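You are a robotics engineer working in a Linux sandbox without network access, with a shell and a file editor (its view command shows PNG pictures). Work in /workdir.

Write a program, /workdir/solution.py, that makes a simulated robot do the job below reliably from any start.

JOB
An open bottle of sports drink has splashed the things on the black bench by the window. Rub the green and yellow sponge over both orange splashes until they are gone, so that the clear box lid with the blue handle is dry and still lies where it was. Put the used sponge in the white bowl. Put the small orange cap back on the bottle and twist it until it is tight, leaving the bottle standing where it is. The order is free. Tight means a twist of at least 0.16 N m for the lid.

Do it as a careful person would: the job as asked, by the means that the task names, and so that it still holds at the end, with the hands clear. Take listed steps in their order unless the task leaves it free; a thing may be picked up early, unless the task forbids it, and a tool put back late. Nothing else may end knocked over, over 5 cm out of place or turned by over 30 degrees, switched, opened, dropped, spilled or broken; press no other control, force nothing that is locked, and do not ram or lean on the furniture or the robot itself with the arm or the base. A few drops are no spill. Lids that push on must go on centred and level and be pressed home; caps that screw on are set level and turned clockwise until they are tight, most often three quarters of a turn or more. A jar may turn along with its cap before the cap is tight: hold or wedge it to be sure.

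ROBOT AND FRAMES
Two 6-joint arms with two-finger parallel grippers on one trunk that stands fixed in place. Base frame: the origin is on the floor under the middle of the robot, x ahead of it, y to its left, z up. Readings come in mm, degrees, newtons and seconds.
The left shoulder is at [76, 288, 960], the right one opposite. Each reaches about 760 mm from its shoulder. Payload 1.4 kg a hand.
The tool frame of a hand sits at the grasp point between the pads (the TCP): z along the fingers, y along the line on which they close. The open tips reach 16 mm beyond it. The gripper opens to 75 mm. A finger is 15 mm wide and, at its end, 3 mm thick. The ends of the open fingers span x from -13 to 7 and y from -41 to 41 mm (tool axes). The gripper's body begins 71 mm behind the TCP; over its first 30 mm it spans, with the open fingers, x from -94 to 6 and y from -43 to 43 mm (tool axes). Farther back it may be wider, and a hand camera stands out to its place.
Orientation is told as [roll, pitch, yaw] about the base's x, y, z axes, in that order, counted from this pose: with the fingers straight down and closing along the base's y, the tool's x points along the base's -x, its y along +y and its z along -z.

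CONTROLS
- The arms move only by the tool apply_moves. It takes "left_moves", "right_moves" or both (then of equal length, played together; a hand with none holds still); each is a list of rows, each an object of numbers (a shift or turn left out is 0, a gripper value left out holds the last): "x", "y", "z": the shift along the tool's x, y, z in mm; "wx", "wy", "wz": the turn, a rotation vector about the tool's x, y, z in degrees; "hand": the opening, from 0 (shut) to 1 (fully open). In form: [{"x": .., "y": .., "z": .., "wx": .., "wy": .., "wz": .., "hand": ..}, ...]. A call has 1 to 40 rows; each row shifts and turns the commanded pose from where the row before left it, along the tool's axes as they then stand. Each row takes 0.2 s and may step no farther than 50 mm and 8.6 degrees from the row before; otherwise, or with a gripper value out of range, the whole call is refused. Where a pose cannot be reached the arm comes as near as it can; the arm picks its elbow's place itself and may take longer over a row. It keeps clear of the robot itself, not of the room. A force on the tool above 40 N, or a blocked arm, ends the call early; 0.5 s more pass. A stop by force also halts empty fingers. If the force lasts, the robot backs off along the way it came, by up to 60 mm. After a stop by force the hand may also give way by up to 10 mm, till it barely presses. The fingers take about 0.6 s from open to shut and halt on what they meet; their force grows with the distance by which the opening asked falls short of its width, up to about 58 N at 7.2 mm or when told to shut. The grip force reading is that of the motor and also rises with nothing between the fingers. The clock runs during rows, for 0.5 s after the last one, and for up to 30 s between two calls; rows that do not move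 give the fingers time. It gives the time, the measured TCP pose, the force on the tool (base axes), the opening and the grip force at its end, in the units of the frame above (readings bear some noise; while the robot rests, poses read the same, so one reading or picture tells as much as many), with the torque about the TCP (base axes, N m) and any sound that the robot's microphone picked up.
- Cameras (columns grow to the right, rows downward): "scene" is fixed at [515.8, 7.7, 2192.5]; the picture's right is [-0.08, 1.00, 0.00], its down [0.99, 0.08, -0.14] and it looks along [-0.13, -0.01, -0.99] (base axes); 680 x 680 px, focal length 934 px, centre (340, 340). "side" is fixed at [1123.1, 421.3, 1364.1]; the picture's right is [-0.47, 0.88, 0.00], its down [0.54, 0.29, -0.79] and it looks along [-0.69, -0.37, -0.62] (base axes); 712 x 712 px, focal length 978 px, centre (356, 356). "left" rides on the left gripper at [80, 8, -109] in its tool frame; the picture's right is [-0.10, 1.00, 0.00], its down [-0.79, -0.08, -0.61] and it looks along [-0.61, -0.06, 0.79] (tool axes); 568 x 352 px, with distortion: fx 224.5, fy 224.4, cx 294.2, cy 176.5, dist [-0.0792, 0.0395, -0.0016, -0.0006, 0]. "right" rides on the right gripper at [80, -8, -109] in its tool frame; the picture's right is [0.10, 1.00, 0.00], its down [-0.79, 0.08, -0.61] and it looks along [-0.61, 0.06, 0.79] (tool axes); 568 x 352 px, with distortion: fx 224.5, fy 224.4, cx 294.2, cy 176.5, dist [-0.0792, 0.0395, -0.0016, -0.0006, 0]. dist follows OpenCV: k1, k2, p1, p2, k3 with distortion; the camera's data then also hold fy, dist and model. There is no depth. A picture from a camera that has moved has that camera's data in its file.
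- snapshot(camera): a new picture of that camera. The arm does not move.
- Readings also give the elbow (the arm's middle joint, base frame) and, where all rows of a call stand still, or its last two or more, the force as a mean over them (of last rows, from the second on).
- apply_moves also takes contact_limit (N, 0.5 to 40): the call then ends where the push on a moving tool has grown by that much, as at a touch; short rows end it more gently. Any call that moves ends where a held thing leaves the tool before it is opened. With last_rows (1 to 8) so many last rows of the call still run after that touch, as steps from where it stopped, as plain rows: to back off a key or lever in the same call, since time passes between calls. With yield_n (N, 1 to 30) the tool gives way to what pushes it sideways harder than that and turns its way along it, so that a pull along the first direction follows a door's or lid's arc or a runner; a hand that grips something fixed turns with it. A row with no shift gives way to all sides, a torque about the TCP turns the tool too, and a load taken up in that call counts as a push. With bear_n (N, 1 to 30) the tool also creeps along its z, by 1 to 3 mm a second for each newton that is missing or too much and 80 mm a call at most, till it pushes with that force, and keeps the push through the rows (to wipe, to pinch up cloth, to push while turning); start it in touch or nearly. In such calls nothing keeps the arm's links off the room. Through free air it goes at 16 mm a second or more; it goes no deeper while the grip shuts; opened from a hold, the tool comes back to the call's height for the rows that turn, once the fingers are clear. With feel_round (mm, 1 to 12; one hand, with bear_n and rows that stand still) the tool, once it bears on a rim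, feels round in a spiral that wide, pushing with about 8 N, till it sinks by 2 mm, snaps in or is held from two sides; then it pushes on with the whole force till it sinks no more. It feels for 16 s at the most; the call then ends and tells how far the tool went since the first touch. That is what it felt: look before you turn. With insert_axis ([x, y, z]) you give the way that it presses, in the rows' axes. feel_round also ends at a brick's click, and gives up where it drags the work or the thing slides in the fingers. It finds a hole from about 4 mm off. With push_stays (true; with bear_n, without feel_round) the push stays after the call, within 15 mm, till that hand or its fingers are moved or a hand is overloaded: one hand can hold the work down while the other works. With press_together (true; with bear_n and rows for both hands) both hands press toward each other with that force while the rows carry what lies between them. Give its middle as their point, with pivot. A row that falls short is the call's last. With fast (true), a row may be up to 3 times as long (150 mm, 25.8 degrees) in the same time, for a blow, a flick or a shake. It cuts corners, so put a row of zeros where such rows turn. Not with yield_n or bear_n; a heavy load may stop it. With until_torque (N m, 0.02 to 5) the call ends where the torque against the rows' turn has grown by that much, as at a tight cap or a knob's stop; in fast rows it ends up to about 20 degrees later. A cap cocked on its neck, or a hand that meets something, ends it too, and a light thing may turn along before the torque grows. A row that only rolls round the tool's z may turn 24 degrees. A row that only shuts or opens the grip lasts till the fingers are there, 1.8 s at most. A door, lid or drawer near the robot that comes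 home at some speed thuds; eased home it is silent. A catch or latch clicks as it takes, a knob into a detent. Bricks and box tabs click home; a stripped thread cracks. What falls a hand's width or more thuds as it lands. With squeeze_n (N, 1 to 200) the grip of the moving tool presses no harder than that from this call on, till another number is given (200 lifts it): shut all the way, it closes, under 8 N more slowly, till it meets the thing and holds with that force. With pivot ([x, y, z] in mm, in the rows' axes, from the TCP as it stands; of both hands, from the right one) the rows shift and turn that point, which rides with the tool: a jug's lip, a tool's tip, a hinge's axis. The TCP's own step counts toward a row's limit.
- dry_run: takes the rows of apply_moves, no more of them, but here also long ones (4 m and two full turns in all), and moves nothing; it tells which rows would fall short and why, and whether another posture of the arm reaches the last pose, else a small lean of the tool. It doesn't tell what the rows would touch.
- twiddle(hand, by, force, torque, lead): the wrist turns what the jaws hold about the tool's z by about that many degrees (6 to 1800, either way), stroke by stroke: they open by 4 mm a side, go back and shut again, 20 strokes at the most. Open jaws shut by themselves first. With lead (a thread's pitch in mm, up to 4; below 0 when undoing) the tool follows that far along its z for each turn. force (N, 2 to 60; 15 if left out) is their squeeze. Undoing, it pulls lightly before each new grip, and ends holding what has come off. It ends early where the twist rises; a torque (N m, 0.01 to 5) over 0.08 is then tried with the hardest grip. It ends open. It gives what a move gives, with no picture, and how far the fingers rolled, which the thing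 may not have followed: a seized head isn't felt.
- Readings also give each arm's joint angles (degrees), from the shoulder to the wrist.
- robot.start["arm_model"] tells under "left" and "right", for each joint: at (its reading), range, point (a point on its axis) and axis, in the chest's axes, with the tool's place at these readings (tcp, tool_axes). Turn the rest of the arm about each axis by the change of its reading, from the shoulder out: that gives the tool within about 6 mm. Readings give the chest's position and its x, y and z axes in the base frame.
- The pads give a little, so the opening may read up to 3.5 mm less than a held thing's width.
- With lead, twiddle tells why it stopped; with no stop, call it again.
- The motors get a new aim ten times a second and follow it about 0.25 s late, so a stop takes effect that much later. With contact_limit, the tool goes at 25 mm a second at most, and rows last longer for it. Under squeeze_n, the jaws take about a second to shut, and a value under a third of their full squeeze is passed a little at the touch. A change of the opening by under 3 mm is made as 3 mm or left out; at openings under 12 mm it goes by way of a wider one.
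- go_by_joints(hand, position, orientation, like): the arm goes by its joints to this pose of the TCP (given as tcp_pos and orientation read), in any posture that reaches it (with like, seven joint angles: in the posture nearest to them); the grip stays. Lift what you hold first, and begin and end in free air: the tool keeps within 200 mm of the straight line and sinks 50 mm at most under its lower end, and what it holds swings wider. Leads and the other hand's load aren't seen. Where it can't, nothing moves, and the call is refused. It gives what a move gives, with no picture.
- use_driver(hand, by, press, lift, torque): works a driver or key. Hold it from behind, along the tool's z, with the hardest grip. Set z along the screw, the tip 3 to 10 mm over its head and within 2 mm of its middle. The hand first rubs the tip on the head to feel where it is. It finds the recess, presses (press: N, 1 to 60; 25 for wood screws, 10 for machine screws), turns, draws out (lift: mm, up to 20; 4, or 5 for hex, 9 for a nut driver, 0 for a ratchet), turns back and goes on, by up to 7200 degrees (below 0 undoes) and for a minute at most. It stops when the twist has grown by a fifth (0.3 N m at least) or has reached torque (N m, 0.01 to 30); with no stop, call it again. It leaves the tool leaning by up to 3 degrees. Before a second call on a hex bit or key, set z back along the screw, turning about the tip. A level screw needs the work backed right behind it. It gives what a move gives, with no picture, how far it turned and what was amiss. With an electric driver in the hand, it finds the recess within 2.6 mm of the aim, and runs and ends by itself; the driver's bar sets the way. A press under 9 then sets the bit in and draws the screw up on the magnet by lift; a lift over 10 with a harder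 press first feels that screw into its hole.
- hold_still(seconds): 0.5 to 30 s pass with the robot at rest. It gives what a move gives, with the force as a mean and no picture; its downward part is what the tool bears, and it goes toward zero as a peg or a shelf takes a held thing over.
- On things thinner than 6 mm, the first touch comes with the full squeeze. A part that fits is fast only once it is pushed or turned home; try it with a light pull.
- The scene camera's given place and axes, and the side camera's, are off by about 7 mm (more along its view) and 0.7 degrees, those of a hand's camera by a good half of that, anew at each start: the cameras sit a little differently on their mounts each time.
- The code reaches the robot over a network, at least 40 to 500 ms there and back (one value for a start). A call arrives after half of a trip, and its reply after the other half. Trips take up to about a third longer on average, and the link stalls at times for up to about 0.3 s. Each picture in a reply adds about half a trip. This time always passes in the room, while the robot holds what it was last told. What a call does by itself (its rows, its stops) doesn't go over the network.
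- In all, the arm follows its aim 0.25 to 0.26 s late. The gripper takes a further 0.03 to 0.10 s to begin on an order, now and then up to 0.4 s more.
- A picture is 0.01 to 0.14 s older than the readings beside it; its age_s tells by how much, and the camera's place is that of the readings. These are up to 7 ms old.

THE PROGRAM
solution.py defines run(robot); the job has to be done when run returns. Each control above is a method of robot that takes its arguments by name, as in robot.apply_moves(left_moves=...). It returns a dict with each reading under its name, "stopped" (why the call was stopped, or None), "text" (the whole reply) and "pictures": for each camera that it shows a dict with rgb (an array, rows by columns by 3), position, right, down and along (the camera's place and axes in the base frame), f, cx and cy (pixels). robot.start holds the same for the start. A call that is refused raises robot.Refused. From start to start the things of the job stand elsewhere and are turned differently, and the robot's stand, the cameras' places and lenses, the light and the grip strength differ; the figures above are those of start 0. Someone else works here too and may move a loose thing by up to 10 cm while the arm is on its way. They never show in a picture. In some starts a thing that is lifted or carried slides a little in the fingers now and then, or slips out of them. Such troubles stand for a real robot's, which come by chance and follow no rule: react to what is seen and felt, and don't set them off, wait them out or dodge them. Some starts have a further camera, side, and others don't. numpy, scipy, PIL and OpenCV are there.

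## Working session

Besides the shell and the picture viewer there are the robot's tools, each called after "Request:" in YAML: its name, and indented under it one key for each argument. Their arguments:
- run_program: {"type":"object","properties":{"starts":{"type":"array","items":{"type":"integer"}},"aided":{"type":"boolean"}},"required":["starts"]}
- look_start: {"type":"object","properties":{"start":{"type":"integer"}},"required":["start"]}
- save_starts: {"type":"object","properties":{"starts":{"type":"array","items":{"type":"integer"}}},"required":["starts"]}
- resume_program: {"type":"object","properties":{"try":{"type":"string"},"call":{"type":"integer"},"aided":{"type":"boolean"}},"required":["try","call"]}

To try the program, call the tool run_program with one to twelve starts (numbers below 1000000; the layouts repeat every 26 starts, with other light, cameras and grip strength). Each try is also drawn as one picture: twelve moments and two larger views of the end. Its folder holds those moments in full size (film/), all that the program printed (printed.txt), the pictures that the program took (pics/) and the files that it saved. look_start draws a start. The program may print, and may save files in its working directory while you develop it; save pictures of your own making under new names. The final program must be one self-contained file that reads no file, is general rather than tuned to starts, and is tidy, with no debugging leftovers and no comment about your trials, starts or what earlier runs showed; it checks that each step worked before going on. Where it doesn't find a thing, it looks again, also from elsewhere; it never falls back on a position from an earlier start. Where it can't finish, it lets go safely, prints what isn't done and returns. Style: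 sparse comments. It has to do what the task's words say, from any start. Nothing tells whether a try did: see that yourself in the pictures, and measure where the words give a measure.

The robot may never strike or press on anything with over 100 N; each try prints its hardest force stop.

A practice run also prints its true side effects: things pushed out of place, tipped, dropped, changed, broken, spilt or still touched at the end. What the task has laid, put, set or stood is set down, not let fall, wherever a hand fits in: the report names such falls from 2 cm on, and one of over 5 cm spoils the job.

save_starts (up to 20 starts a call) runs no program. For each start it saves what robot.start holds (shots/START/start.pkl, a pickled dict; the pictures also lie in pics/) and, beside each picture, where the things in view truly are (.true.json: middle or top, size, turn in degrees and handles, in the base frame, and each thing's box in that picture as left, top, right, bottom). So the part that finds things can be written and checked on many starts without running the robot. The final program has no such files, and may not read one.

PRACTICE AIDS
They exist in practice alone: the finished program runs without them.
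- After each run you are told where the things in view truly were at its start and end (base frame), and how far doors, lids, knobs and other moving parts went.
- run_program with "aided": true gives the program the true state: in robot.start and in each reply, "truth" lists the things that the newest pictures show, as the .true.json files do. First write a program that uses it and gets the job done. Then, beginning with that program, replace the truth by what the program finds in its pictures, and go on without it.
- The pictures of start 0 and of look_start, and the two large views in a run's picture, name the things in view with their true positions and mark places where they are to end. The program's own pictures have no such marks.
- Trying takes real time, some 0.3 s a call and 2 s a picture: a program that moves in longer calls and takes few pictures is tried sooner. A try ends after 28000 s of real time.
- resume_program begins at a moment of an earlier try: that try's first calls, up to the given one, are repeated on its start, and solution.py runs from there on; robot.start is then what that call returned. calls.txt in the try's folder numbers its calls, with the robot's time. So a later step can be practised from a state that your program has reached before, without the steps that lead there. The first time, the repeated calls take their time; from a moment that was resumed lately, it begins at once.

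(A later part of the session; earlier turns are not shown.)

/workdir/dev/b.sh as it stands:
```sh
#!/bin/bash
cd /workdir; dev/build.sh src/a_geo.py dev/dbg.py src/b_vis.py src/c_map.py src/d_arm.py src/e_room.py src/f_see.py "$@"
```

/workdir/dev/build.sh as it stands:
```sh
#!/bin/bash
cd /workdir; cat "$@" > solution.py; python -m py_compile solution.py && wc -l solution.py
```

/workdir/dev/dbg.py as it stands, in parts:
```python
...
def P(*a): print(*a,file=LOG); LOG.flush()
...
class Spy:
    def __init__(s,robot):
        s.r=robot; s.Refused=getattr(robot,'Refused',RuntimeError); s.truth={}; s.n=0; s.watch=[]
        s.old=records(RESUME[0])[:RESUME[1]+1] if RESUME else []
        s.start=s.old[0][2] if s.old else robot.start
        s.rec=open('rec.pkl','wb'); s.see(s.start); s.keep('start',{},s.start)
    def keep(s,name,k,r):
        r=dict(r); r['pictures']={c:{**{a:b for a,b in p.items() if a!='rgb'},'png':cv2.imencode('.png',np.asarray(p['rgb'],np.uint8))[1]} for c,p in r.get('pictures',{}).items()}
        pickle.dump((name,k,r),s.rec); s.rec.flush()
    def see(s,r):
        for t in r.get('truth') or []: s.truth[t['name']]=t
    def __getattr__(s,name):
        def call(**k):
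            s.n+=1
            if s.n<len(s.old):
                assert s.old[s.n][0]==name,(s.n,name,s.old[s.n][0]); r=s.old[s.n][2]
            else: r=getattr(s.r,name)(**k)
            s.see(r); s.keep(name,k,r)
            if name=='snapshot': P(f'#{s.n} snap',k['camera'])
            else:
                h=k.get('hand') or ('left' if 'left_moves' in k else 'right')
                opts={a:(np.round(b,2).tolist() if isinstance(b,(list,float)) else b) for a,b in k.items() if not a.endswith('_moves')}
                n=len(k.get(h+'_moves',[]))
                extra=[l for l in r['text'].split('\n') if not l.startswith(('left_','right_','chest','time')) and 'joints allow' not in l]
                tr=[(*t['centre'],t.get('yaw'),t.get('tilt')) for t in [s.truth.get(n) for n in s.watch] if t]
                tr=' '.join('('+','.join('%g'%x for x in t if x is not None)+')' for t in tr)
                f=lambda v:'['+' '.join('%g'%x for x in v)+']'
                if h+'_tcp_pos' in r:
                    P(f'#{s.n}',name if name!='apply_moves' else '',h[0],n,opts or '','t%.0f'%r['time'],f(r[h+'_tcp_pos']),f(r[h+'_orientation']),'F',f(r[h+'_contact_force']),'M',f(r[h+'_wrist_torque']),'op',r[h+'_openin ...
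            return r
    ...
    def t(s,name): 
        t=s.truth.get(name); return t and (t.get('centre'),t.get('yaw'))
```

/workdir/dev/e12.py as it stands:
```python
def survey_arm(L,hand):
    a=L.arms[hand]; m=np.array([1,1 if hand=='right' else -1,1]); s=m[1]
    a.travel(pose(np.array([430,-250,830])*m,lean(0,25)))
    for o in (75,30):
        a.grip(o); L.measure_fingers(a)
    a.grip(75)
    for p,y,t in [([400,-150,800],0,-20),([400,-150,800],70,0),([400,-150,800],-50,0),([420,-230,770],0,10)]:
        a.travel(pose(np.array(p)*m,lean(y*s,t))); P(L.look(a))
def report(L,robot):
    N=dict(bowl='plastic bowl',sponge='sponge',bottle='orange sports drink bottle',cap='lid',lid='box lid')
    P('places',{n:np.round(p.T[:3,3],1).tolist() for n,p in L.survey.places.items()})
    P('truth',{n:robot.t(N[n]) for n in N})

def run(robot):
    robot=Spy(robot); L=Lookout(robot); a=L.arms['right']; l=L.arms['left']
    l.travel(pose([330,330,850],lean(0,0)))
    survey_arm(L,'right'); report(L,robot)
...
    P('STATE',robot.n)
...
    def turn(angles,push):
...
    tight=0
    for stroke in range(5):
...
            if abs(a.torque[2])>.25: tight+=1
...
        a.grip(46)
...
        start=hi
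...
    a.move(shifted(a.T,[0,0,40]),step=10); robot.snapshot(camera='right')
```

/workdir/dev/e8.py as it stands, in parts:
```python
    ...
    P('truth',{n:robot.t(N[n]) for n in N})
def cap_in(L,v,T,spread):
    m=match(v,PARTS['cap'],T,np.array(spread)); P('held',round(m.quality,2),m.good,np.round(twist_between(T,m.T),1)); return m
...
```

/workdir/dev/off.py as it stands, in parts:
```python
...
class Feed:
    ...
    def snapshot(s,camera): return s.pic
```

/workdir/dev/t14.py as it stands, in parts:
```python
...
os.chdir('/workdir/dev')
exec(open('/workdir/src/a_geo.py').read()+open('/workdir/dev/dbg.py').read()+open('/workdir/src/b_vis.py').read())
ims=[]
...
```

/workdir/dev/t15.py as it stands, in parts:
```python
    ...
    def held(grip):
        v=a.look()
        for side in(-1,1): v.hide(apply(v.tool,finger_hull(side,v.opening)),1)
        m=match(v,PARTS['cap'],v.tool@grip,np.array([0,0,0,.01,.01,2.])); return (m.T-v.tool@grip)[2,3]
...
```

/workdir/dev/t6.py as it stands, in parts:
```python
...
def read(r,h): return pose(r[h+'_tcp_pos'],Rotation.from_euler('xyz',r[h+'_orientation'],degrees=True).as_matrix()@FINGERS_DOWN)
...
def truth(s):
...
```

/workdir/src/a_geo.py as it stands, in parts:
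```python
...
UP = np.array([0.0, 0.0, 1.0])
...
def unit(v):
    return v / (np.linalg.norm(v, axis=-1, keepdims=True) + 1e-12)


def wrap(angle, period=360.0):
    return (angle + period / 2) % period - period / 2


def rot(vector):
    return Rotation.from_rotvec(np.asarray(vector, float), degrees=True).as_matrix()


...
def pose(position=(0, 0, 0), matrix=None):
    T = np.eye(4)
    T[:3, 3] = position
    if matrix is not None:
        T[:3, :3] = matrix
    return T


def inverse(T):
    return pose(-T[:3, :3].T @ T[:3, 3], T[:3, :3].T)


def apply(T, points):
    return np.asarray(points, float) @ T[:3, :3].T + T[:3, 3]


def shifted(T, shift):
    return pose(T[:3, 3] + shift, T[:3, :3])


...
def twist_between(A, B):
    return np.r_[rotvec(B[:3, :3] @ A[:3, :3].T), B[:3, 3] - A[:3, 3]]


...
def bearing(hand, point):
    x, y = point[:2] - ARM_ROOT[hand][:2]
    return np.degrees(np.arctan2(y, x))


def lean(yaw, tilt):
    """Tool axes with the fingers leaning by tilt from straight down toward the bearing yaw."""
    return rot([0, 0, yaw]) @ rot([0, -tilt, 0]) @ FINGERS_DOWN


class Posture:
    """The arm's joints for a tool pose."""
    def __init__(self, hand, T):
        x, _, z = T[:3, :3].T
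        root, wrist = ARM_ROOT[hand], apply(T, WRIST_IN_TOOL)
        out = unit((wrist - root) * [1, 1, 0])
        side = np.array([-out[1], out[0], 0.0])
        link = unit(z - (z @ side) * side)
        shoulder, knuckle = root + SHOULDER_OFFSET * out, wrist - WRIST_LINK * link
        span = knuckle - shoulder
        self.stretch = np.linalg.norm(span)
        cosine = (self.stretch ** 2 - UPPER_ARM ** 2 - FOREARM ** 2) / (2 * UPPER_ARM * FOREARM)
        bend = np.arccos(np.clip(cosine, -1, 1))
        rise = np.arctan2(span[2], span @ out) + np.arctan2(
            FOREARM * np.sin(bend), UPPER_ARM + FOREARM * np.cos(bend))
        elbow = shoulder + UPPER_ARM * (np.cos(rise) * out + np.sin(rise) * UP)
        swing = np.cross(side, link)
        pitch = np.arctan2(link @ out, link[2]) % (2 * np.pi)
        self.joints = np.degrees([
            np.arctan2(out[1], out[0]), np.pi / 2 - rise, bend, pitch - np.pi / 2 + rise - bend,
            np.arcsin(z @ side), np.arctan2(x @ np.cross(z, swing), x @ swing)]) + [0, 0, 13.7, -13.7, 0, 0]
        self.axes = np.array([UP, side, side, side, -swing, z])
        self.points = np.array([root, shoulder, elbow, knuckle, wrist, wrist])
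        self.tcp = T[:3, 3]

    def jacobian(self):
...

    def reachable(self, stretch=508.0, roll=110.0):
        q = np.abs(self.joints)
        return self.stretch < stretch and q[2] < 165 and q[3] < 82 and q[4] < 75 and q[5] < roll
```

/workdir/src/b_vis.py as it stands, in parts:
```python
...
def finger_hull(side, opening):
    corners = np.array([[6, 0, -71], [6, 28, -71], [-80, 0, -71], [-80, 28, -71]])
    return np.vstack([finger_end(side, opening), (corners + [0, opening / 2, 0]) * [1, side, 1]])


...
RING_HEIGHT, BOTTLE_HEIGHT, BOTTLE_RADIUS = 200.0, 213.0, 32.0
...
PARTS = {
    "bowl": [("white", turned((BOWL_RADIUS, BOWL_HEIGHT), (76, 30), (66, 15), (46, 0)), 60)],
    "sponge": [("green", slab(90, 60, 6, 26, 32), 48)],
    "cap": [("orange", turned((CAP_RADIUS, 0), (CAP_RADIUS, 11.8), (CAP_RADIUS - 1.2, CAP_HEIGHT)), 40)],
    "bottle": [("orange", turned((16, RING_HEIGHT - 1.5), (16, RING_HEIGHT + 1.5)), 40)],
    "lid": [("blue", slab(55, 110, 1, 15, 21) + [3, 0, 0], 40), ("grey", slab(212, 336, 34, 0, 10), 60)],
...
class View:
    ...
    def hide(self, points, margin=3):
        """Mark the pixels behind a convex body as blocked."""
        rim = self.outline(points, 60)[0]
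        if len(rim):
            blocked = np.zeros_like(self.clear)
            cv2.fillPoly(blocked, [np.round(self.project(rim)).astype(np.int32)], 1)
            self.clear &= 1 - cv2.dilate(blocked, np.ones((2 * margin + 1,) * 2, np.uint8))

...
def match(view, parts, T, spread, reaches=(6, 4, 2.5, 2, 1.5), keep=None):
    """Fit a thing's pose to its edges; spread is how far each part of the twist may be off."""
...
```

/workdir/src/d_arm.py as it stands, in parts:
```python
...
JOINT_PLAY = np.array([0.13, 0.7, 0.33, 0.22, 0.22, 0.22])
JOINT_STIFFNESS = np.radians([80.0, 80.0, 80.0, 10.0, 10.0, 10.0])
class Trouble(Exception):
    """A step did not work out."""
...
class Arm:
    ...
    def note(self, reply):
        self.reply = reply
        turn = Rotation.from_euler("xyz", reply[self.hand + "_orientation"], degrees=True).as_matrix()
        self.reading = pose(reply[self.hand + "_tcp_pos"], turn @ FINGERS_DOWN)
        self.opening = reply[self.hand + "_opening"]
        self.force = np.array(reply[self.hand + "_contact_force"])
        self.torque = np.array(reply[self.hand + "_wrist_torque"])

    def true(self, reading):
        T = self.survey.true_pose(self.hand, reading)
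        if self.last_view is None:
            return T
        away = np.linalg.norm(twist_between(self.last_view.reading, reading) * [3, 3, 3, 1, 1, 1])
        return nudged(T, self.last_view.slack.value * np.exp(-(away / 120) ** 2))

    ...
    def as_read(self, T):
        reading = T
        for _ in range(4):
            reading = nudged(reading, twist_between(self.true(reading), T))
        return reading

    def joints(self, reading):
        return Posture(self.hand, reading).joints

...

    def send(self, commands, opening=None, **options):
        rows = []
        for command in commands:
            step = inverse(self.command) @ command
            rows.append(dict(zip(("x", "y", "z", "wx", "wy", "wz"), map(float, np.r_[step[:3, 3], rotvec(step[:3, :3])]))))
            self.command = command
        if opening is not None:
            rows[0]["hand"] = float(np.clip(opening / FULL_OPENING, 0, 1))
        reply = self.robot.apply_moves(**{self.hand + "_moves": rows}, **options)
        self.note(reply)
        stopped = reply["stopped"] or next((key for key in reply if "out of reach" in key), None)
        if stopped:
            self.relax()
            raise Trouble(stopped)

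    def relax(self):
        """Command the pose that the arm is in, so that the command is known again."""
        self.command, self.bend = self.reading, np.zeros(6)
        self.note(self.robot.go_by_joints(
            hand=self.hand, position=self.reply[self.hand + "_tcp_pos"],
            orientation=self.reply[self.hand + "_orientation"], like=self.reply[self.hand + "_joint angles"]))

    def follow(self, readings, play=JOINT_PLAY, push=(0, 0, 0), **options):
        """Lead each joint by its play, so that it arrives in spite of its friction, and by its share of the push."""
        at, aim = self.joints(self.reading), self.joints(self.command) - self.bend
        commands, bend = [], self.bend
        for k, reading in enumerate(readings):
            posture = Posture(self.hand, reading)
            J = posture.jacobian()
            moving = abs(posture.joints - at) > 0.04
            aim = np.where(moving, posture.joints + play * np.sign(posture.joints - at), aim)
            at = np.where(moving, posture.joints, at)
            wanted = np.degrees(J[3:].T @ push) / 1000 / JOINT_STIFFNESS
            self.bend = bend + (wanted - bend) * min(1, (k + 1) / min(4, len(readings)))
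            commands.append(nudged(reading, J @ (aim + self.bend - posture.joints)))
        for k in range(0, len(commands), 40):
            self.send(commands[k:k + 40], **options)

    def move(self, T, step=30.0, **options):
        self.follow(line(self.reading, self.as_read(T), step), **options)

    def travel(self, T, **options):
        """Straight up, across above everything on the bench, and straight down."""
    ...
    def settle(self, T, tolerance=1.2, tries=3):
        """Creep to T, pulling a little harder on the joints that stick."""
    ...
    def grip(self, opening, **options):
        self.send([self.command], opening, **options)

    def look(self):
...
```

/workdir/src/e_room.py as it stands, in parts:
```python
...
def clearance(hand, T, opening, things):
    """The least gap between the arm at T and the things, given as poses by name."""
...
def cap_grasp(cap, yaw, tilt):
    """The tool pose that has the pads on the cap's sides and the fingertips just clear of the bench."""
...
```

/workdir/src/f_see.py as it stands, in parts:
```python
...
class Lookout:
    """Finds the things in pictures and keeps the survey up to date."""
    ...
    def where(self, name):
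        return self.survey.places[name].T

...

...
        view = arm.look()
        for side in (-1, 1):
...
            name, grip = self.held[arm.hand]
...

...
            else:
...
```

```bash
cd /workdir && cat > src/g_cap.py <<'EOF'
CAP_SQUEEZE, CAP_OPENING = 40.0, 55.0
SEAT_DEPTH, HOOK_TIP = 6.5, 11.0
PRESS, TIGHT = 20.0, 0.25


class Capper:
    """Puts the cap on with the right hand. Offsets are the cap's mouth from the neck's top: outward, left, up."""

    def __init__(self, lookout):
        self.see, self.arm = lookout, lookout.arms["right"]
        self.grip = self.neck = self.turn = None

    def plan_grasp(self):
        cap, things = self.see.where("cap"), self.see.things("bottle", "bowl", "sponge")
        options = []
        for tilt in range(0, 45, 5):
            for yaw in range(-120, 121, 10):
                T = cap_grasp(cap, yaw, tilt)
                if self.arm.reaches(T):
                    gap = min(clearance("right", shifted(T, h * UP), CAP_OPENING, things) for h in (0, 30, 60, 100, 150, 200))
                    options.append((min(gap, 30) - 0.5 * abs(tilt - 17) - 0.02 * abs(yaw), gap, yaw, tilt))
        if not options or max(options)[1] < 3:
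            raise Trouble("no room for the hand at the cap")
        P('grasp', max(options))
        return max(options)[2:]

    def fetch(self):
        yaw, tilt = self.plan_grasp()
        self.see.approach(self.arm, "cap", lambda cap: cap_grasp(cap, yaw, tilt), CAP_OPENING)
        self.arm.grip(0, squeeze_n=CAP_SQUEEZE)
        self.check_hold()
        view = self.see.picture(self.arm, 1)
        cap = match(view, PARTS["cap"], self.see.where("cap"), np.array([0, 0, 0, 3, 3, 0.0])).T
        self.grip = inverse(view.tool) @ pose(cap[:3, 3], rot([0, 0, yaw]))
        self.see.held["right"] = "cap", self.grip
        self.arm.move(shifted(self.arm.T, 20 * UP), step=8)

    def check_hold(self):
        if not 27 < self.arm.opening < 34:
            raise Trouble("the cap is not in the fingers")

    def aim(self, offset, turn=None, tip=0.0):
        """The tool's pose for an offset, with the cap turned and its outer side tipped down."""
        turn = self.turn if turn is None else turn
        return self.neck @ pose(offset, rot([0, tip, 0]) @ rot([0, 0, turn])) @ inverse(self.grip)

    @property
    def offset(self):
        return (inverse(self.neck) @ self.arm.T @ self.grip)[:3, 3]

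    def set_neck(self, bottle):
        top = apply(bottle, BOTTLE_HEIGHT * UP)
        self.neck = pose(top, rot([0, 0, bearing("right", top)]))

    def turn_range(self):
        turns = [turn for turn in range(-120, 121, 5) if self.arm.reaches(self.aim([0, 0, 0], turn), roll=108)]
        if len(turns) < 12:
            raise Trouble("the bottle is out of reach")
        return min(turns), max(turns)

    def sight(self, height=None):
        """Find the held cap and the bottle's ring in one picture; height is the cap's, where a touch tells it."""
        self.check_hold()
        view = self.see.picture(self.arm, 1, held=False)
        eye, expected = view.T[:3, 3], view.tool @ self.grip
        cap = match(view, PARTS["cap"], expected, np.array([0, 0, 0, 3, 3, 0.0]))
        ray = unit(cap.T[:3, 3] - eye)
        away = (expected[:3, 3] - eye) @ ray if height is None else (self.neck[2, 3] + height - eye[2]) / ray[2]
        view.hide(apply(cap.T, PARTS["cap"][0][1]), 1)
        ring = match(view, PARTS["bottle"], shifted(self.neck, -BOTTLE_HEIGHT * UP), np.array([0, 0, 0, 4, 4, 0.0]))
        P('   sight', round(cap.quality, 2), ring.good, np.round(eye + away * ray - expected[:3, 3], 1), np.round((ring.T - self.neck)[:2, 3], 1))
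        if cap.quality < 0.5 or ring.good < 10:
            return False
        self.grip[:3, 3] = apply(inverse(view.tool), eye + away * ray)
        self.neck[:2, 3] = ring.T[:2, 3]
        return True

    def bear(self, outward, push, tip=0.0):
        """Lean on what is under the cap and return the height reached."""
        T = self.aim([outward, 0, self.offset[2] - 1], tip=tip)
        self.arm.follow([self.arm.as_read(T)] * 3, push=-push * UP)
        P('   bear', np.round(self.offset, 1))
        return self.offset[2]

    def find_neck(self, turns):
        for turn in turns:
            self.turn = turn
            if np.linalg.norm(self.offset[:2]) > 30:
                self.arm.travel(self.aim([0, 0, 35]))
            else:
                self.arm.move(self.aim([0, 0, 35]))
            self.check_hold()
            if not self.see.look(self.arm, "bottle"):
                raise Trouble("the bottle is not where it was")
            self.set_neck(self.see.where("bottle"))

    def touch_rim(self):
        self.arm.move(self.aim([4, 0, 10]), step=6)
        self.sight()
        self.arm.move(self.aim([4, 0, 1]), step=2)
        height = self.offset[2]
        for step in range(6):
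            height, before = self.bear(4, 2.5), height
            if step and before - height < 0.5:
                return
        raise Trouble("the cap did not meet the bottle's neck")

    def hook(self):
        """Bring the tipped cap in aslant, so that its low side catches the neck, and lay it level."""
        self.arm.move(self.aim(self.offset * [1, 1, 0] + 9 * UP), step=2)
        start = [9, 0, 9.5]
        self.arm.move(self.aim(start, tip=HOOK_TIP), step=3)
        self.sight()
        for _ in range(4):
            if abs(self.offset[1]) < 0.5:
                break
            self.arm.move(self.aim(start, tip=HOOK_TIP), step=3)
        P('   start', np.round(self.offset, 1))
        self.arm.follow([self.arm.as_read(self.aim([d, 0, d + 0.5], tip=HOOK_TIP)) for d in np.arange(8, -4.1, -1)])
        P('   hooked', np.round(self.offset, 1))
        for outward, push, share in ((-2, 2.5, 1), (-1.5, 2.5, 0.6), (-1, 3, 0.3), (0, 3, 0), (0, 5, 0)):
            self.bear(outward, push, HOOK_TIP * share)

    def seated(self):
        """Whether the cap has sunk over the neck; either way its place in the hand is measured anew."""
        sunk = self.offset[2] < -4
        return self.sight(-SEAT_DEPTH if sunk else 0.0) and sunk and np.linalg.norm(self.offset[:2]) < 2.5

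    def seat(self):
        self.set_neck(self.see.where("bottle"))
        last = min(self.turn_range()[1] - 5, 85)
        self.find_neck([0, last / 2, last])
        self.touch_rim()
        for attempt in range(6):
            done = self.seated()
            P('SEAT', attempt, done, np.round(self.offset, 1))
            if done:
                return
            self.hook()
        raise Trouble("the cap does not go over the neck")
EOF
python - <<'EOF'
p='/workdir/src/d_arm.py'; s=open(p).read()
s=s.replace('''    def send(self, commands''','''    def reaches(self, T, stretch=500.0, roll=110.0):
        return Posture(self.hand, self.as_read(T)).reachable(stretch, roll)

    def send(self, commands''')
open(p,'w').write(s)
p='/workdir/src/f_see.py'; s=open(p).read()
s=s.replace('''    def picture(self, arm):
        view = arm.look()
        for side in (-1, 1):
            view.hide(apply(view.tool, finger_hull(side, view.opening)))
        if arm.hand in self.held:''','''    def things(self, *names):
        return {name: self.where(name) for name in names if name in self.survey.places}

    def picture(self, arm, margin=3, held=True):
        view = arm.look()
        for side in (-1, 1):
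            view.hide(apply(view.tool, finger_hull(side, view.opening)), margin)
        if held and arm.hand in self.held:''')
s=s.rstrip('\n')+'''

    def approach(self, arm, name, goal, opening=None, heights=(120, 30, 0)):
        """Come down to goal(the thing's pose) in stages, making sure at each that the thing is still there."""
        place = self.survey.places[name]
        for height in heights:
            T = shifted(goal(place.T), height * UP)
            if height == heights[0]:
                arm.travel(T, opening=opening)
            else:
                arm.move(T, step=30.0 if height else 5.0)
            if not self.look(arm, name) or self.survey.places[name] is not place:
                raise Trouble(f"the {name} is not where it was")
        arm.settle(shifted(goal(place.T), heights[-1] * UP), 1.5)


'''
open(p,'w').write(s)
s=open('/workdir/dev/e8.py').read()
head=s[:s.index("def cap_in")]
open('/workdir/dev/e12.py','w').write(head+'''
def run(robot):
    robot=Spy(robot); L=Lookout(robot); a=L.arms['right']; l=L.arms['left']
    l.travel(pose([330,330,850],lean(0,0)))
    survey_arm(L,'right'); report(L,robot)
    C=Capper(L); C.fetch(); robot.watch=['lid','orange sports drink bottle']; C.seat()
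    P('STATE',robot.n)
    lo,hi=C.turn_range(); P('range',lo,hi); start=C.turn
    def turn(angles,push):
        h=C.offset[2]; a.follow([a.as_read(C.aim([0,0,h-.3],x)) for x in angles],push=(0,0,-push))
        lag=twist_between(a.T,C.aim(C.offset,angles[-1]))[:3]
        P('   turn',round(angles[-1]),np.round(C.offset,1),np.round(lag,1),'F',a.force,'M',a.torque,robot.t('lid'),robot.t('orange sports drink bottle'),robot.truth['orange sports drink bottle']['tilt'])
    tight=0
    for stroke in range(5):
        turn([start]*4,PRESS)
        for end in np.arange(start-15,lo-1,-15):
            turn([end+10,end+5,end],PRESS)
            if abs(a.torque[2])>.2: robot.snapshot(camera='right')
            if abs(a.torque[2])>.25: tight+=1
            if tight>=3: break
        turn([end]*4,0); C.sight(); P('   after',np.round(C.offset,1))
        h=C.offset[2]
        a.grip(46)
        if tight>=3: break
        start=hi
        a.follow([a.as_read(C.aim([0,0,h],x)) for x in np.linspace(end,hi,28)]); a.settle(C.aim([0,0,h],hi)); robot.snapshot(camera='right')
        a.grip(20,squeeze_n=40); C.sight()
    a.move(shifted(a.T,[0,0,40]),step=10); robot.snapshot(camera='right')
''')
EOF
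dev/b.sh src/g_cap.py dev/e12.py
```

```text
963 solution.py
```

Request:
run_program:
  starts: [0,16]
  aided: true

```text
start 0: the program crashed; ended at 148 s after 99 calls; force stops 0; side effects: none; picture: runs/017_start0/film.png
truly, at the start (base frame, mm): sponge middle [398.0, 100.0, 456.0]; plastic bowl middle [446.0, -58.0, 463.0], turned 85.0 degrees; orange sports drink bottle middle [400.0, -244.0, 546.0], turned -19.0 degrees; lid middle [530.0, -200.0, 447.0], turned 90.0 degrees
truly, at the end (base frame, mm): sponge middle [398.0, 100.0, 456.0]; plastic bowl middle [446.0, -58.0, 463.0], turned 85.0 degrees; orange sports drink bottle middle [433.0, -254.0, 546.0], turned -150.0 degrees; lid middle [433.0, -254.0, 650.0], turned -165.0 degrees; bench box carry handle middle [483.0, 330.0, 458.0], turned to -0.0 degrees (shut 0.0, open 92.0); box lid middle [470.0, 330.0, 447.0], turned 90.0 degrees
truly, parts that move: bench box carry handle turns from 0 (shut) to 92 (open) degrees: -0 at the start, -0 to -0 on the way, -0 at the end; bench box right latch turns from 0 (shut) to 150 (open) degrees: 148 at the start, 148 to 148 on the way, 148 at the end
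Traceback (most recent call last):
  File "solution.py", line 962, in run
    a.grip(20,squeeze_n=40); C.sight()
                             ~~~~~~~^^
  File "solution.py", line 846, in sight
    self.check_hold()
    ~~~~~~~~~~~~~~~^^
  File "solution.py", line 823, in check_hold
    raise Trouble("the cap is not in the fingers")
<run_path>.Trouble: the cap is not in the fingers

start 16: the program crashed; ended at 174 s after 105 calls; force stops 0; side effects: sports drink was pushed out of place; sports drink/cap is still touched; picture: runs/017_start16/film.png
truly, at the start (base frame, mm): sponge middle [395.0, 55.0, 456.0]; plastic bowl middle [435.0, -116.0, 463.0], turned 12.0 degrees; orange sports drink bottle middle [437.0, -364.0, 546.0], turned -129.0 degrees; lid middle [530.0, -250.0, 447.0], turned 90.0 degrees
truly, at the end (base frame, mm): sponge middle [395.0, 55.0, 456.0]; plastic bowl middle [435.0, -116.0, 463.0], turned 12.0 degrees; orange sports drink bottle middle [384.0, -353.0, 547.0], turned -127.0 degrees; lid middle [380.0, -352.0, 654.0], turned 167.0 degrees; bench box carry handle middle [483.0, 280.0, 458.0], turned to -0.0 degrees (shut 0.0, open 92.0); box lid middle [470.0, 280.0, 447.0], turned 90.0 degrees
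truly, parts that move: bench box carry handle turns from 0 (shut) to 92 (open) degrees: -0 at the start, -0 to -0 on the way, -0 at the end
Traceback (most recent call last):
  File "solution.py", line 941, in run
    C=Capper(L); C.fetch(); robot.watch=['lid','orange sports drink bottle']; C.seat()
                                                                              ~~~~~~^^
  File "solution.py", line 923, in seat
    raise Trouble("the cap does not go over the neck")
<run_path>.Trouble: the cap does not go over the neck
```

```bash
cd /workdir && for d in $(ls -d runs/*|tail -2); do grep "^SEAT\|   start\|   hooked\|   turn\|   after\|range" $d/log.txt | sed 's/\.0,/,/g; s/\.0\]/]/g; s/\.0)/)/g; s/  */ /g' | head -60; done
```

```text
SEAT 0 False [ 4.1 -0.3 0. ]
 start [ 7.7 -1.2 8.7]
 hooked [-1.8 -1.5 -3.5]
SEAT 1 True [-0.2 0.8 -6.5]
range -100 100
 turn 85 [-1.6 -1.9 -7.5] [ 0.3 -0.4 -0. ] F [-1.7 2. 17.6] M [0.01 0.17 0.03] ([398, -245, 653], -146) ([398, -245, 547], -19) 0
 turn 70 [-0.1 -0.5 -7.6] [-0.3 -0.2 0. ] F [ 2.1 0.1 19.6] M [0.03 0.2 0.07] ([398, -245, 653], -161) ([398, -245, 546], -19) 0
 turn 55 [ 0.4 -0.7 -7.7] [-0.3 -0.4 -0.6] F [-1.1 -1.2 21.6] M [ 0.02 -0.22 0.13] ([399, -245, 653], -175) ([399, -245, 547], -19) 0
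 turn 40 [ 2.2 -1.9 -7.5] [ 0.1 0.2 -0.7] F [-0.1 0.2 21.3] M [-0.03 -0.24 0.09] ([401, -245, 653], 170) ([400, -245, 547], -19) 1
 turn 25 [ 1.7 -3.4 -7.5] [ 0.6 0.4 -0.7] F [-1.1 -0.3 20.7] M [-0.17 -0.19 0.11] ([400, -246, 652], 154) ([400, -245, 547], -19) 1
 turn 10 [ 2.3 -3.9 -7.5] [ 1.1 0.1 -0.5] F [ 0.5 -0.7 20.7] M [-0.17 -0.26 0.12] ([401, -246, 652], 139) ([400, -245, 547], -20) 1
 turn -5 [ 1.4 -5. -7.5] [ 1.4 0.1 -0.7] F [-1.7 0.2 20.3] M [-0.23 -0.17 0.06] ([400, -246, 652], 124) ([399, -245, 547], -20) 1
 turn -20 [ 1.2 -5. -8.8] [ 1.6 -0.4 -0.7] F [-3.5 0.2 28.3] M [-0.25 -0.23 0.12] ([400, -245, 652], 109) ([400, -245, 547], -20) 0
 turn -35 [ 1.3 -5.3 -8.8] [ 1.6 -0.6 -0.8] F [-3.7 -0.3 26.6] M [-0.22 -0.19 0.09] ([400, -245, 652], 93) ([399, -244, 547], -20) 0
 turn -50 [ 0.6 -5.2 -9.2] [ 1.6 -0.4 -0.9] F [-3.1 0.2 25.8] M [-0.24 0.03 0.05] ([399, -245, 651], 78) ([399, -244, 546], -20) 0
 turn -65 [ 0.4 -5. -9.7] [ 1.4 -0.7 -1. ] F [-3.1 -0.8 25. ] M [-0.07 -0.2 0.09] ([399, -244, 651], 63) ([399, -244, 546], -20) 0
 turn -80 [ 0.3 -5.2 -10. ] [ 1.4 -0.7 -1.2] F [-2.3 -0.6 24.5] M [-0.12 -0.06 0.06] ([399, -244, 651], 48) ([399, -244, 546], -20) 0
 turn -95 [ 0.1 -5.5 -10.1] [ 1.3 -0.5 -1. ] F [-0.9 0.3 23. ] M [-0.21 0.06 0.07] ([399, -244, 651], 32) ([399, -244, 546], -20) 0
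 turn -95 [ 0.5 -4.5 -7.9] [ 1.2 0.1 -0.7] F [ 0. -0.3 1.7] M [-0.12 -0.03 0.07] ([398, -245, 651], 32) ([399, -245, 547], -21) 0
 after [ 0.4 0.2 -7.3]
 turn 100 [ 1. -2.6 -10.1] [ 0.3 0.1 -0.2] F [-1.1 -0.7 22. ] M [ 0.15 -0.21 0.05] ([399, -244, 651], 31) ([399, -244, 547], -21) 0
 turn 85 [ 0.1 -3.8 -9.4] [ 0.3 -0.1 -0.6] F [ 0.5 -1.3 19.7] M [ 0.06 -0.25 0.1 ] ([400, -244, 651], 17) ([399, -244, 547], -21) 0
 turn 70 [-1.7 -2.3 -9.3] [ 0.2 -0.2 -0.4] F [-0.3 -1.2 19.7] M [ 0.19 -0.27 0.11] ([400, -244, 651], 1) ([400, -244, 547], -21) 0
 turn 55 [-2. -1.7 -9.2] [ 0.1 -0.5 -0.5] F [ 1.2 -1.6 19.8] M [ 0.1 -0.25 0.15] ([402, -245, 651], -14) ([400, -244, 547], -21) 1
 turn 40 [-1.8 -1.9 -9.3] [-0.1 -0.8 -0.4] F [-2.1 -0.7 22.3] M [ 0.1 -0.3 0.13] ([403, -245, 651], -29) ([401, -245, 547], -22) 1
 turn 25 [-1.7 -0.2 -9.2] [-0.2 -0.4 -0.9] F [-3.6 -0.4 22.8] M [ 0.04 -0.37 0.18] ([404, -243, 651], -43) ([402, -242, 547], -29) 1
 turn 10 [ 1.2 2.5 -8.9] [-0.8 0.1 -1.4] F [-0.5 0.5 20.8] M [-0.07 -0.22 0.18] ([408, -241, 651], -58) ([406, -239, 547], -43) 1
 turn -5 [ 4. 3.6 -9.2] [-0.8 0.5 -1.5] F [-2.4 0.7 20.3] M [-0.05 -0.32 0.14] ([411, -240, 651], -73) ([411, -238, 547], -58) 1
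 turn -20 [10.8 2.9 -9.7] [-0.6 1.2 -1.8] F [-3.2 0.9 25.5] M [-0.22 -0.28 0.16] ([418, -241, 651], -87) ([417, -238, 547], -72) 2
 turn -35 [15.4 1.5 -9.9] [-0.5 2.2 -1.4] F [-1.9 1.2 23.6] M [-0.28 -0.19 0.13] ([423, -243, 651], -102) ([423, -240, 547], -88) 2
 turn -50 [18.5 -0.7 -9.7] [ 0.1 2.7 -1.2] F [-0.7 0.2 22.3] M [-0.27 -0.17 0.13] ([425, -246, 651], -118) ([427, -242, 547], -103) 2
 turn -65 [19.3 -3.1 -9.8] [ 0.7 3.5 -1.1] F [-1.3 0.3 20.6] M [-0.27 -0.07 0.09] ([425, -250, 651], -133) ([429, -247, 547], -118) 3
 turn -80 [18.9 -5.9 -9.7] [ 1.1 3.5 -0.7] F [-0.4 0.5 19.5] M [-0.29 -0.11 0.11] ([423, -254, 651], -148) ([429, -252, 548], -134) 4
 turn -95 [19.3 -7.6 -9.9] [ 1.6 3.3 -0.9] F [-0.3 0.6 20. ] M [-0.31 -0.03 0.09] ([422, -256, 651], -163) ([429, -255, 548], -148) 4
 turn -95 [16.4 -6.2 -7. ] [1.1 3.8 0.3] F [ 5.3 1.3 -4.7] M [-0.16 -0.24 0.01] ([417, -256, 651], -164) ([425, -256, 548], -150) 5
 after [16.4 -6.2 -7. ]
SEAT 0 False [ 2.9 1.3 -0. ]
 start [10.3 0. 10. ]
 hooked [-1. -0.3 -3.6]
SEAT 1 False [-4. -0.5 -6.1]
 start [ 7.6 -0.4 9.3]
 hooked [-2.9 -1.1 -2.9]
SEAT 2 False [-7.1 -1.2 -5.5]
 start [ 7.9 -0.4 8.7]
 hooked [-3.2 0.2 -3.5]
SEAT 3 False [-8.2 -0.2 -5. ]
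 start [ 7. -0.4 9.7]
 hooked [-0.3 -0.2 -0.3]
SEAT 4 False [-9.5 -1.1 -4.4]
 start [ 7.7 -0.5 10.2]
 hooked [1.1 0.2 0.8]
SEAT 5 False [-10. -0.4 -3.7]
 start [17.6 0.3 10. ]
 hooked [-0.8 0.1 0.2]
```

```bash
cd /workdir && grep STATE runs/017_start0/log.txt; python - <<'EOF'
p='/workdir/src/a_geo.py'; s=open(p).read()
s=s.replace("        self.tcp = T[:3, 3]\n","        self.T, self.tcp = T, T[:3, 3]\n")
s=s.replace('''    def reachable(''','''    def bent(self, angles):
        """The tool's pose after the joints have turned by these angles."""
        T = self.T
        for axis, point, angle in list(zip(self.axes, self.points, angles))[::-1]:
            T = pose(point, rot(axis * angle)) @ pose(-point) @ T
        return T

    def torques(self, force, point):
        """What each joint gives, in N m, for the tool to push with this force at this point."""
        return (np.cross(self.axes, point - self.points) @ force) / 1000

    def reachable(''')
open(p,'w').write(s)
p='/workdir/src/d_arm.py'; s=open(p).read()
a=s.index("    def follow("); b=s.index("    def move(")
s=s[:a]+'''    def follow(self, readings, play=JOINT_PLAY, push=0.0, point=(0, 0, 0), **options):
        """Lead each joint by its play, so that it arrives in spite of its friction, and by its share of a
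        downward push at a point of the tool."""
        at, aim = self.joints(self.reading), self.joints(self.command) - self.bend
        commands, bend = [], self.bend
        for k, reading in enumerate(readings):
            posture, T = Posture(self.hand, reading), self.true(reading)
            moving = abs(posture.joints - at) > 0.04
            aim = np.where(moving, posture.joints + play * np.sign(posture.joints - at), aim)
            at = np.where(moving, posture.joints, at)
            wanted = Posture(self.hand, T).torques(-push * UP, apply(T, point)) / JOINT_STIFFNESS
            self.bend = bend + (wanted - bend) * min(1, (k + 1) / min(4, len(readings)))
            commands.append(posture.bent(aim + self.bend - posture.joints))
        for k in range(0, len(commands), 40):
            self.send(commands[k:k + 40], **options)

'''+s[b:]
open(p,'w').write(s)
p='/workdir/src/g_cap.py'; s=open(p).read()
s=s.replace("push=-push * UP)","push=push, point=self.grip[:3, 3])")
open(p,'w').write(s)
p='/workdir/dev/dbg.py'; s=open(p).read()
s=s.replace('''            s.n+=1
            if s.n<len(s.old):
                assert s.old[s.n][0]==name,(s.n,name,s.old[s.n][0]); r=s.old[s.n][2]
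''','''            s.n+=1
            if s.n<len(s.old):
                while name=='snapshot' and s.old[s.n][0]!=name:
                    s.see(s.old[s.n][2]); s.keep(*s.old[s.n]); s.last=s.old[s.n][2]
                    for a in s.arms: a.note(s.last)
                    s.n+=1
                if name!='snapshot' and s.old[s.n][0]=='snapshot':
                    s.n-=1; return s.last
                r=s.old[s.n][2]
                if name!='snapshot': s.last=r
''').replace("s.watch=[]","s.watch=[]; s.arms=[]")
open(p,'w').write(s)
s=open('/workdir/dev/e12.py').read()
head=s[:s.index("    lo,hi=C.turn_range()")].replace("l=L.arms['left']\n","l=L.arms['left']; robot.arms=[a,l]\n")
n=int([l for l in open('/workdir/runs/017_start0/log.txt') if l.startswith('STATE')][0].split()[1])
open('/workdir/dev/e13.py','w').write(f"RESUME=('017_start0',{n})\n"+head+'''    a.relax()
    def log(tag):
        c,b=robot.truth['lid'],robot.truth['orange sports drink bottle']
        P('   turn',tag,np.round(C.offset,1),'F',a.force,'M',a.torque,c['centre'],b['centre'][:2],'yaws',c['yaw'],b['yaw'],'rel',wrap(c['yaw']-b['yaw']),'tilt',c['tilt'],b['tilt'])
    def spun(T,deg):
        c=apply(T,C.grip[:3,3]); return pose(c,rot([0,0,deg]))@pose(-c)@T
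    def spin(T,angles,push,**k):
        T=shifted(T,[0,0,a.T[2,3]-T[2,3]]); a.follow([a.as_read(spun(T,x)) for x in angles],push=push,point=C.grip[:3,3],**k)
    def regrip(frm,to):
        spin(a.T,[0]*4,0); h=C.offset[2]; a.grip(46); C.neck[:2,3]=apply(a.T,C.grip[:3,3])[:2]
        a.follow([a.as_read(C.aim([0,0,h],x)) for x in np.linspace(frm,to,28)])
        v=L.picture(a,1,held=False); m=match(v,PARTS['cap'],v.tool@C.grip,np.array([0,0,0,4,4,0.]),(10,6,4,2.5,2,1.5)); P('recentre',m.quality,np.round((m.T-C.neck)[:2,3],1)); C.neck[:2,3]=m.T[:2,3]
        a.settle(C.aim([0,0,h],to),1.0,4); log('open'); a.grip(20,squeeze_n=40); log('shut')
    spin(a.T,[0]*4,10); T=a.T
    for end in range(-30,-181,-30): spin(T,end+np.arange(25,-1,-5),10); T=shifted(T,np.r_[(a.T-spun(T,end))[:2,3],0]*.5); log(end)
    at=C.turn-180
    for start,push in ((70,30),(20,20),(20,34)):
        regrip(at,start); T=a.T
        spin(T,[0]*6,push); log('press'); T=a.T; spin(T,[0]*3,push,play=0*JOINT_PLAY); log('press2'); b0=robot.truth['orange sports drink bottle']['yaw']
        for end in range(-6,-120,-6):
            spin(T,[end+3,end],push,play=0*JOINT_PLAY); log(end)
            if abs(wrap(robot.truth['orange sports drink bottle']['yaw']-b0))>8: break
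        at=start+end
''')
EOF
dev/b.sh src/g_cap.py dev/e13.py; head -1 dev/e13.py
```

```text
STATE 56
984 solution.py
RESUME=('017_start0',56)
```

```bash
cd /workdir; ls; ls dev src; cat dev/b.sh; wc -l src/*.py dev/*.py; cat dev/e13.py
```

```text
__pycache__
dev
pics
runs
shots
solution.py
src
start0
dev:
b.sh
base.py
build.sh
cal.pkl
cal.py
cal2.py
dbg.py
e1.py
e10.py
e11.py
e12.py
e13.py
e2.py
e3.py
e4.py
e5.py
e6.py
e7.py
e8.py
e9.py
kin.py
lay.py
log.txt
m0.png
m1.png
mm.py
mont.py
off.py
sum.py
t1.py
t10.py
t11.py
t12.py
t13.py
t14.py
t15.py
t16.py
t17.py
t2.py
t3.py
t4.py
t5.py
t6.py
t7.py
t8.py
t9.py
tip.py
tip2.py
vis.py

src:
a_geo.py
b_vis.py
c_map.py
d_arm.py
e_room.py
f_see.py
g_cap.py
#!/bin/bash
cd /workdir; dev/build.sh src/a_geo.py dev/dbg.py src/b_vis.py src/c_map.py src/d_arm.py src/e_room.py src/f_see.py "$@"
   119 src/a_geo.py
   221 src/b_vis.py
   104 src/c_map.py
   136 src/d_arm.py
    62 src/e_room.py
   100 src/f_see.py
   140 src/g_cap.py
    35 dev/base.py
    71 dev/cal.py
    16 dev/cal2.py
    59 dev/dbg.py
    24 dev/e1.py
    61 dev/e10.py
    87 dev/e11.py
    40 dev/e12.py
    43 dev/e13.py
    26 dev/e2.py
    14 dev/e3.py
    58 dev/e4.py
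    85 dev/e5.py
    77 dev/e6.py
    54 dev/e7.py
    91 dev/e8.py
    73 dev/e9.py
    30 dev/kin.py
    36 dev/lay.py
    11 dev/mm.py
    13 dev/mont.py
    21 dev/off.py
     9 dev/sum.py
    24 dev/t1.py
    19 dev/t10.py
    14 dev/t11.py
    18 dev/t12.py
    19 dev/t13.py
    13 dev/t14.py
    31 dev/t15.py
     4 dev/t16.py
     9 dev/t17.py
    27 dev/t2.py
    13 dev/t3.py
    12 dev/t4.py
    17 dev/t5.py
    32 dev/t6.py
    45 dev/t7.py
     5 dev/t8.py
    10 dev/t9.py
    38 dev/tip.py
    31 dev/tip2.py
    53 dev/vis.py
  2350 total
RESUME=('017_start0',56)
def survey_arm(L,hand):
    a=L.arms[hand]; m=np.array([1,1 if hand=='right' else -1,1]); s=m[1]
    a.travel(pose(np.array([430,-250,830])*m,lean(0,25)))
    for o in (75,30):
        a.grip(o); L.measure_fingers(a)
    a.grip(75)
    for p,y,t in [([400,-150,800],0,-20),([400,-150,800],70,0),([400,-150,800],-50,0),([420,-230,770],0,10)]:
        a.travel(pose(np.array(p)*m,lean(y*s,t))); P(L.look(a))
def report(L,robot):
    N=dict(bowl='plastic bowl',sponge='sponge',bottle='orange sports drink bottle',cap='lid',lid='box lid')
    P('places',{n:np.round(p.T[:3,3],1).tolist() for n,p in L.survey.places.items()})
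    P('truth',{n:robot.t(N[n]) for n in N})

def run(robot):
    robot=Spy(robot); L=Lookout(robot); a=L.arms['right']; l=L.arms['left']; robot.arms=[a,l]
    l.travel(pose([330,330,850],lean(0,0)))
    survey_arm(L,'right'); report(L,robot)
    C=Capper(L); C.fetch(); robot.watch=['lid','orange sports drink bottle']; C.seat()
    P('STATE',robot.n)
    a.relax()
    def log(tag):
        c,b=robot.truth['lid'],robot.truth['orange sports drink bottle']
        P('   turn',tag,np.round(C.offset,1),'F',a.force,'M',a.torque,c['centre'],b['centre'][:2],'yaws',c['yaw'],b['yaw'],'rel',wrap(c['yaw']-b['yaw']),'tilt',c['tilt'],b['tilt'])
    def spun(T,deg):
        c=apply(T,C.grip[:3,3]); return pose(c,rot([0,0,deg]))@pose(-c)@T
    def spin(T,angles,push,**k):
        T=shifted(T,[0,0,a.T[2,3]-T[2,3]]); a.follow([a.as_read(spun(T,x)) for x in angles],push=push,point=C.grip[:3,3],**k)
    def regrip(frm,to):
        spin(a.T,[0]*4,0); h=C.offset[2]; a.grip(46); C.neck[:2,3]=apply(a.T,C.grip[:3,3])[:2]
        a.follow([a.as_read(C.aim([0,0,h],x)) for x in np.linspace(frm,to,28)])
        v=L.picture(a,1,held=False); m=match(v,PARTS['cap'],v.tool@C.grip,np.array([0,0,0,4,4,0.]),(10,6,4,2.5,2,1.5)); P('recentre',m.quality,np.round((m.T-C.neck)[:2,3],1)); C.neck[:2,3]=m.T[:2,3]
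        a.settle(C.aim([0,0,h],to),1.0,4); log('open'); a.grip(20,squeeze_n=40); log('shut')
    spin(a.T,[0]*4,10); T=a.T
    for end in range(-30,-181,-30): spin(T,end+np.arange(25,-1,-5),10); T=shifted(T,np.r_[(a.T-spun(T,end))[:2,3],0]*.5); log(end)
    at=C.turn-180
    for start,push in ((70,30),(20,20),(20,34)):
        regrip(at,start); T=a.T
        spin(T,[0]*6,push); log('press'); T=a.T; spin(T,[0]*3,push,play=0*JOINT_PLAY); log('press2'); b0=robot.truth['orange sports drink bottle']['yaw']
        for end in range(-6,-120,-6):
            spin(T,[end+3,end],push,play=0*JOINT_PLAY); log(end)
            if abs(wrap(robot.truth['orange sports drink bottle']['yaw']-b0))>8: break
        at=start+end
```

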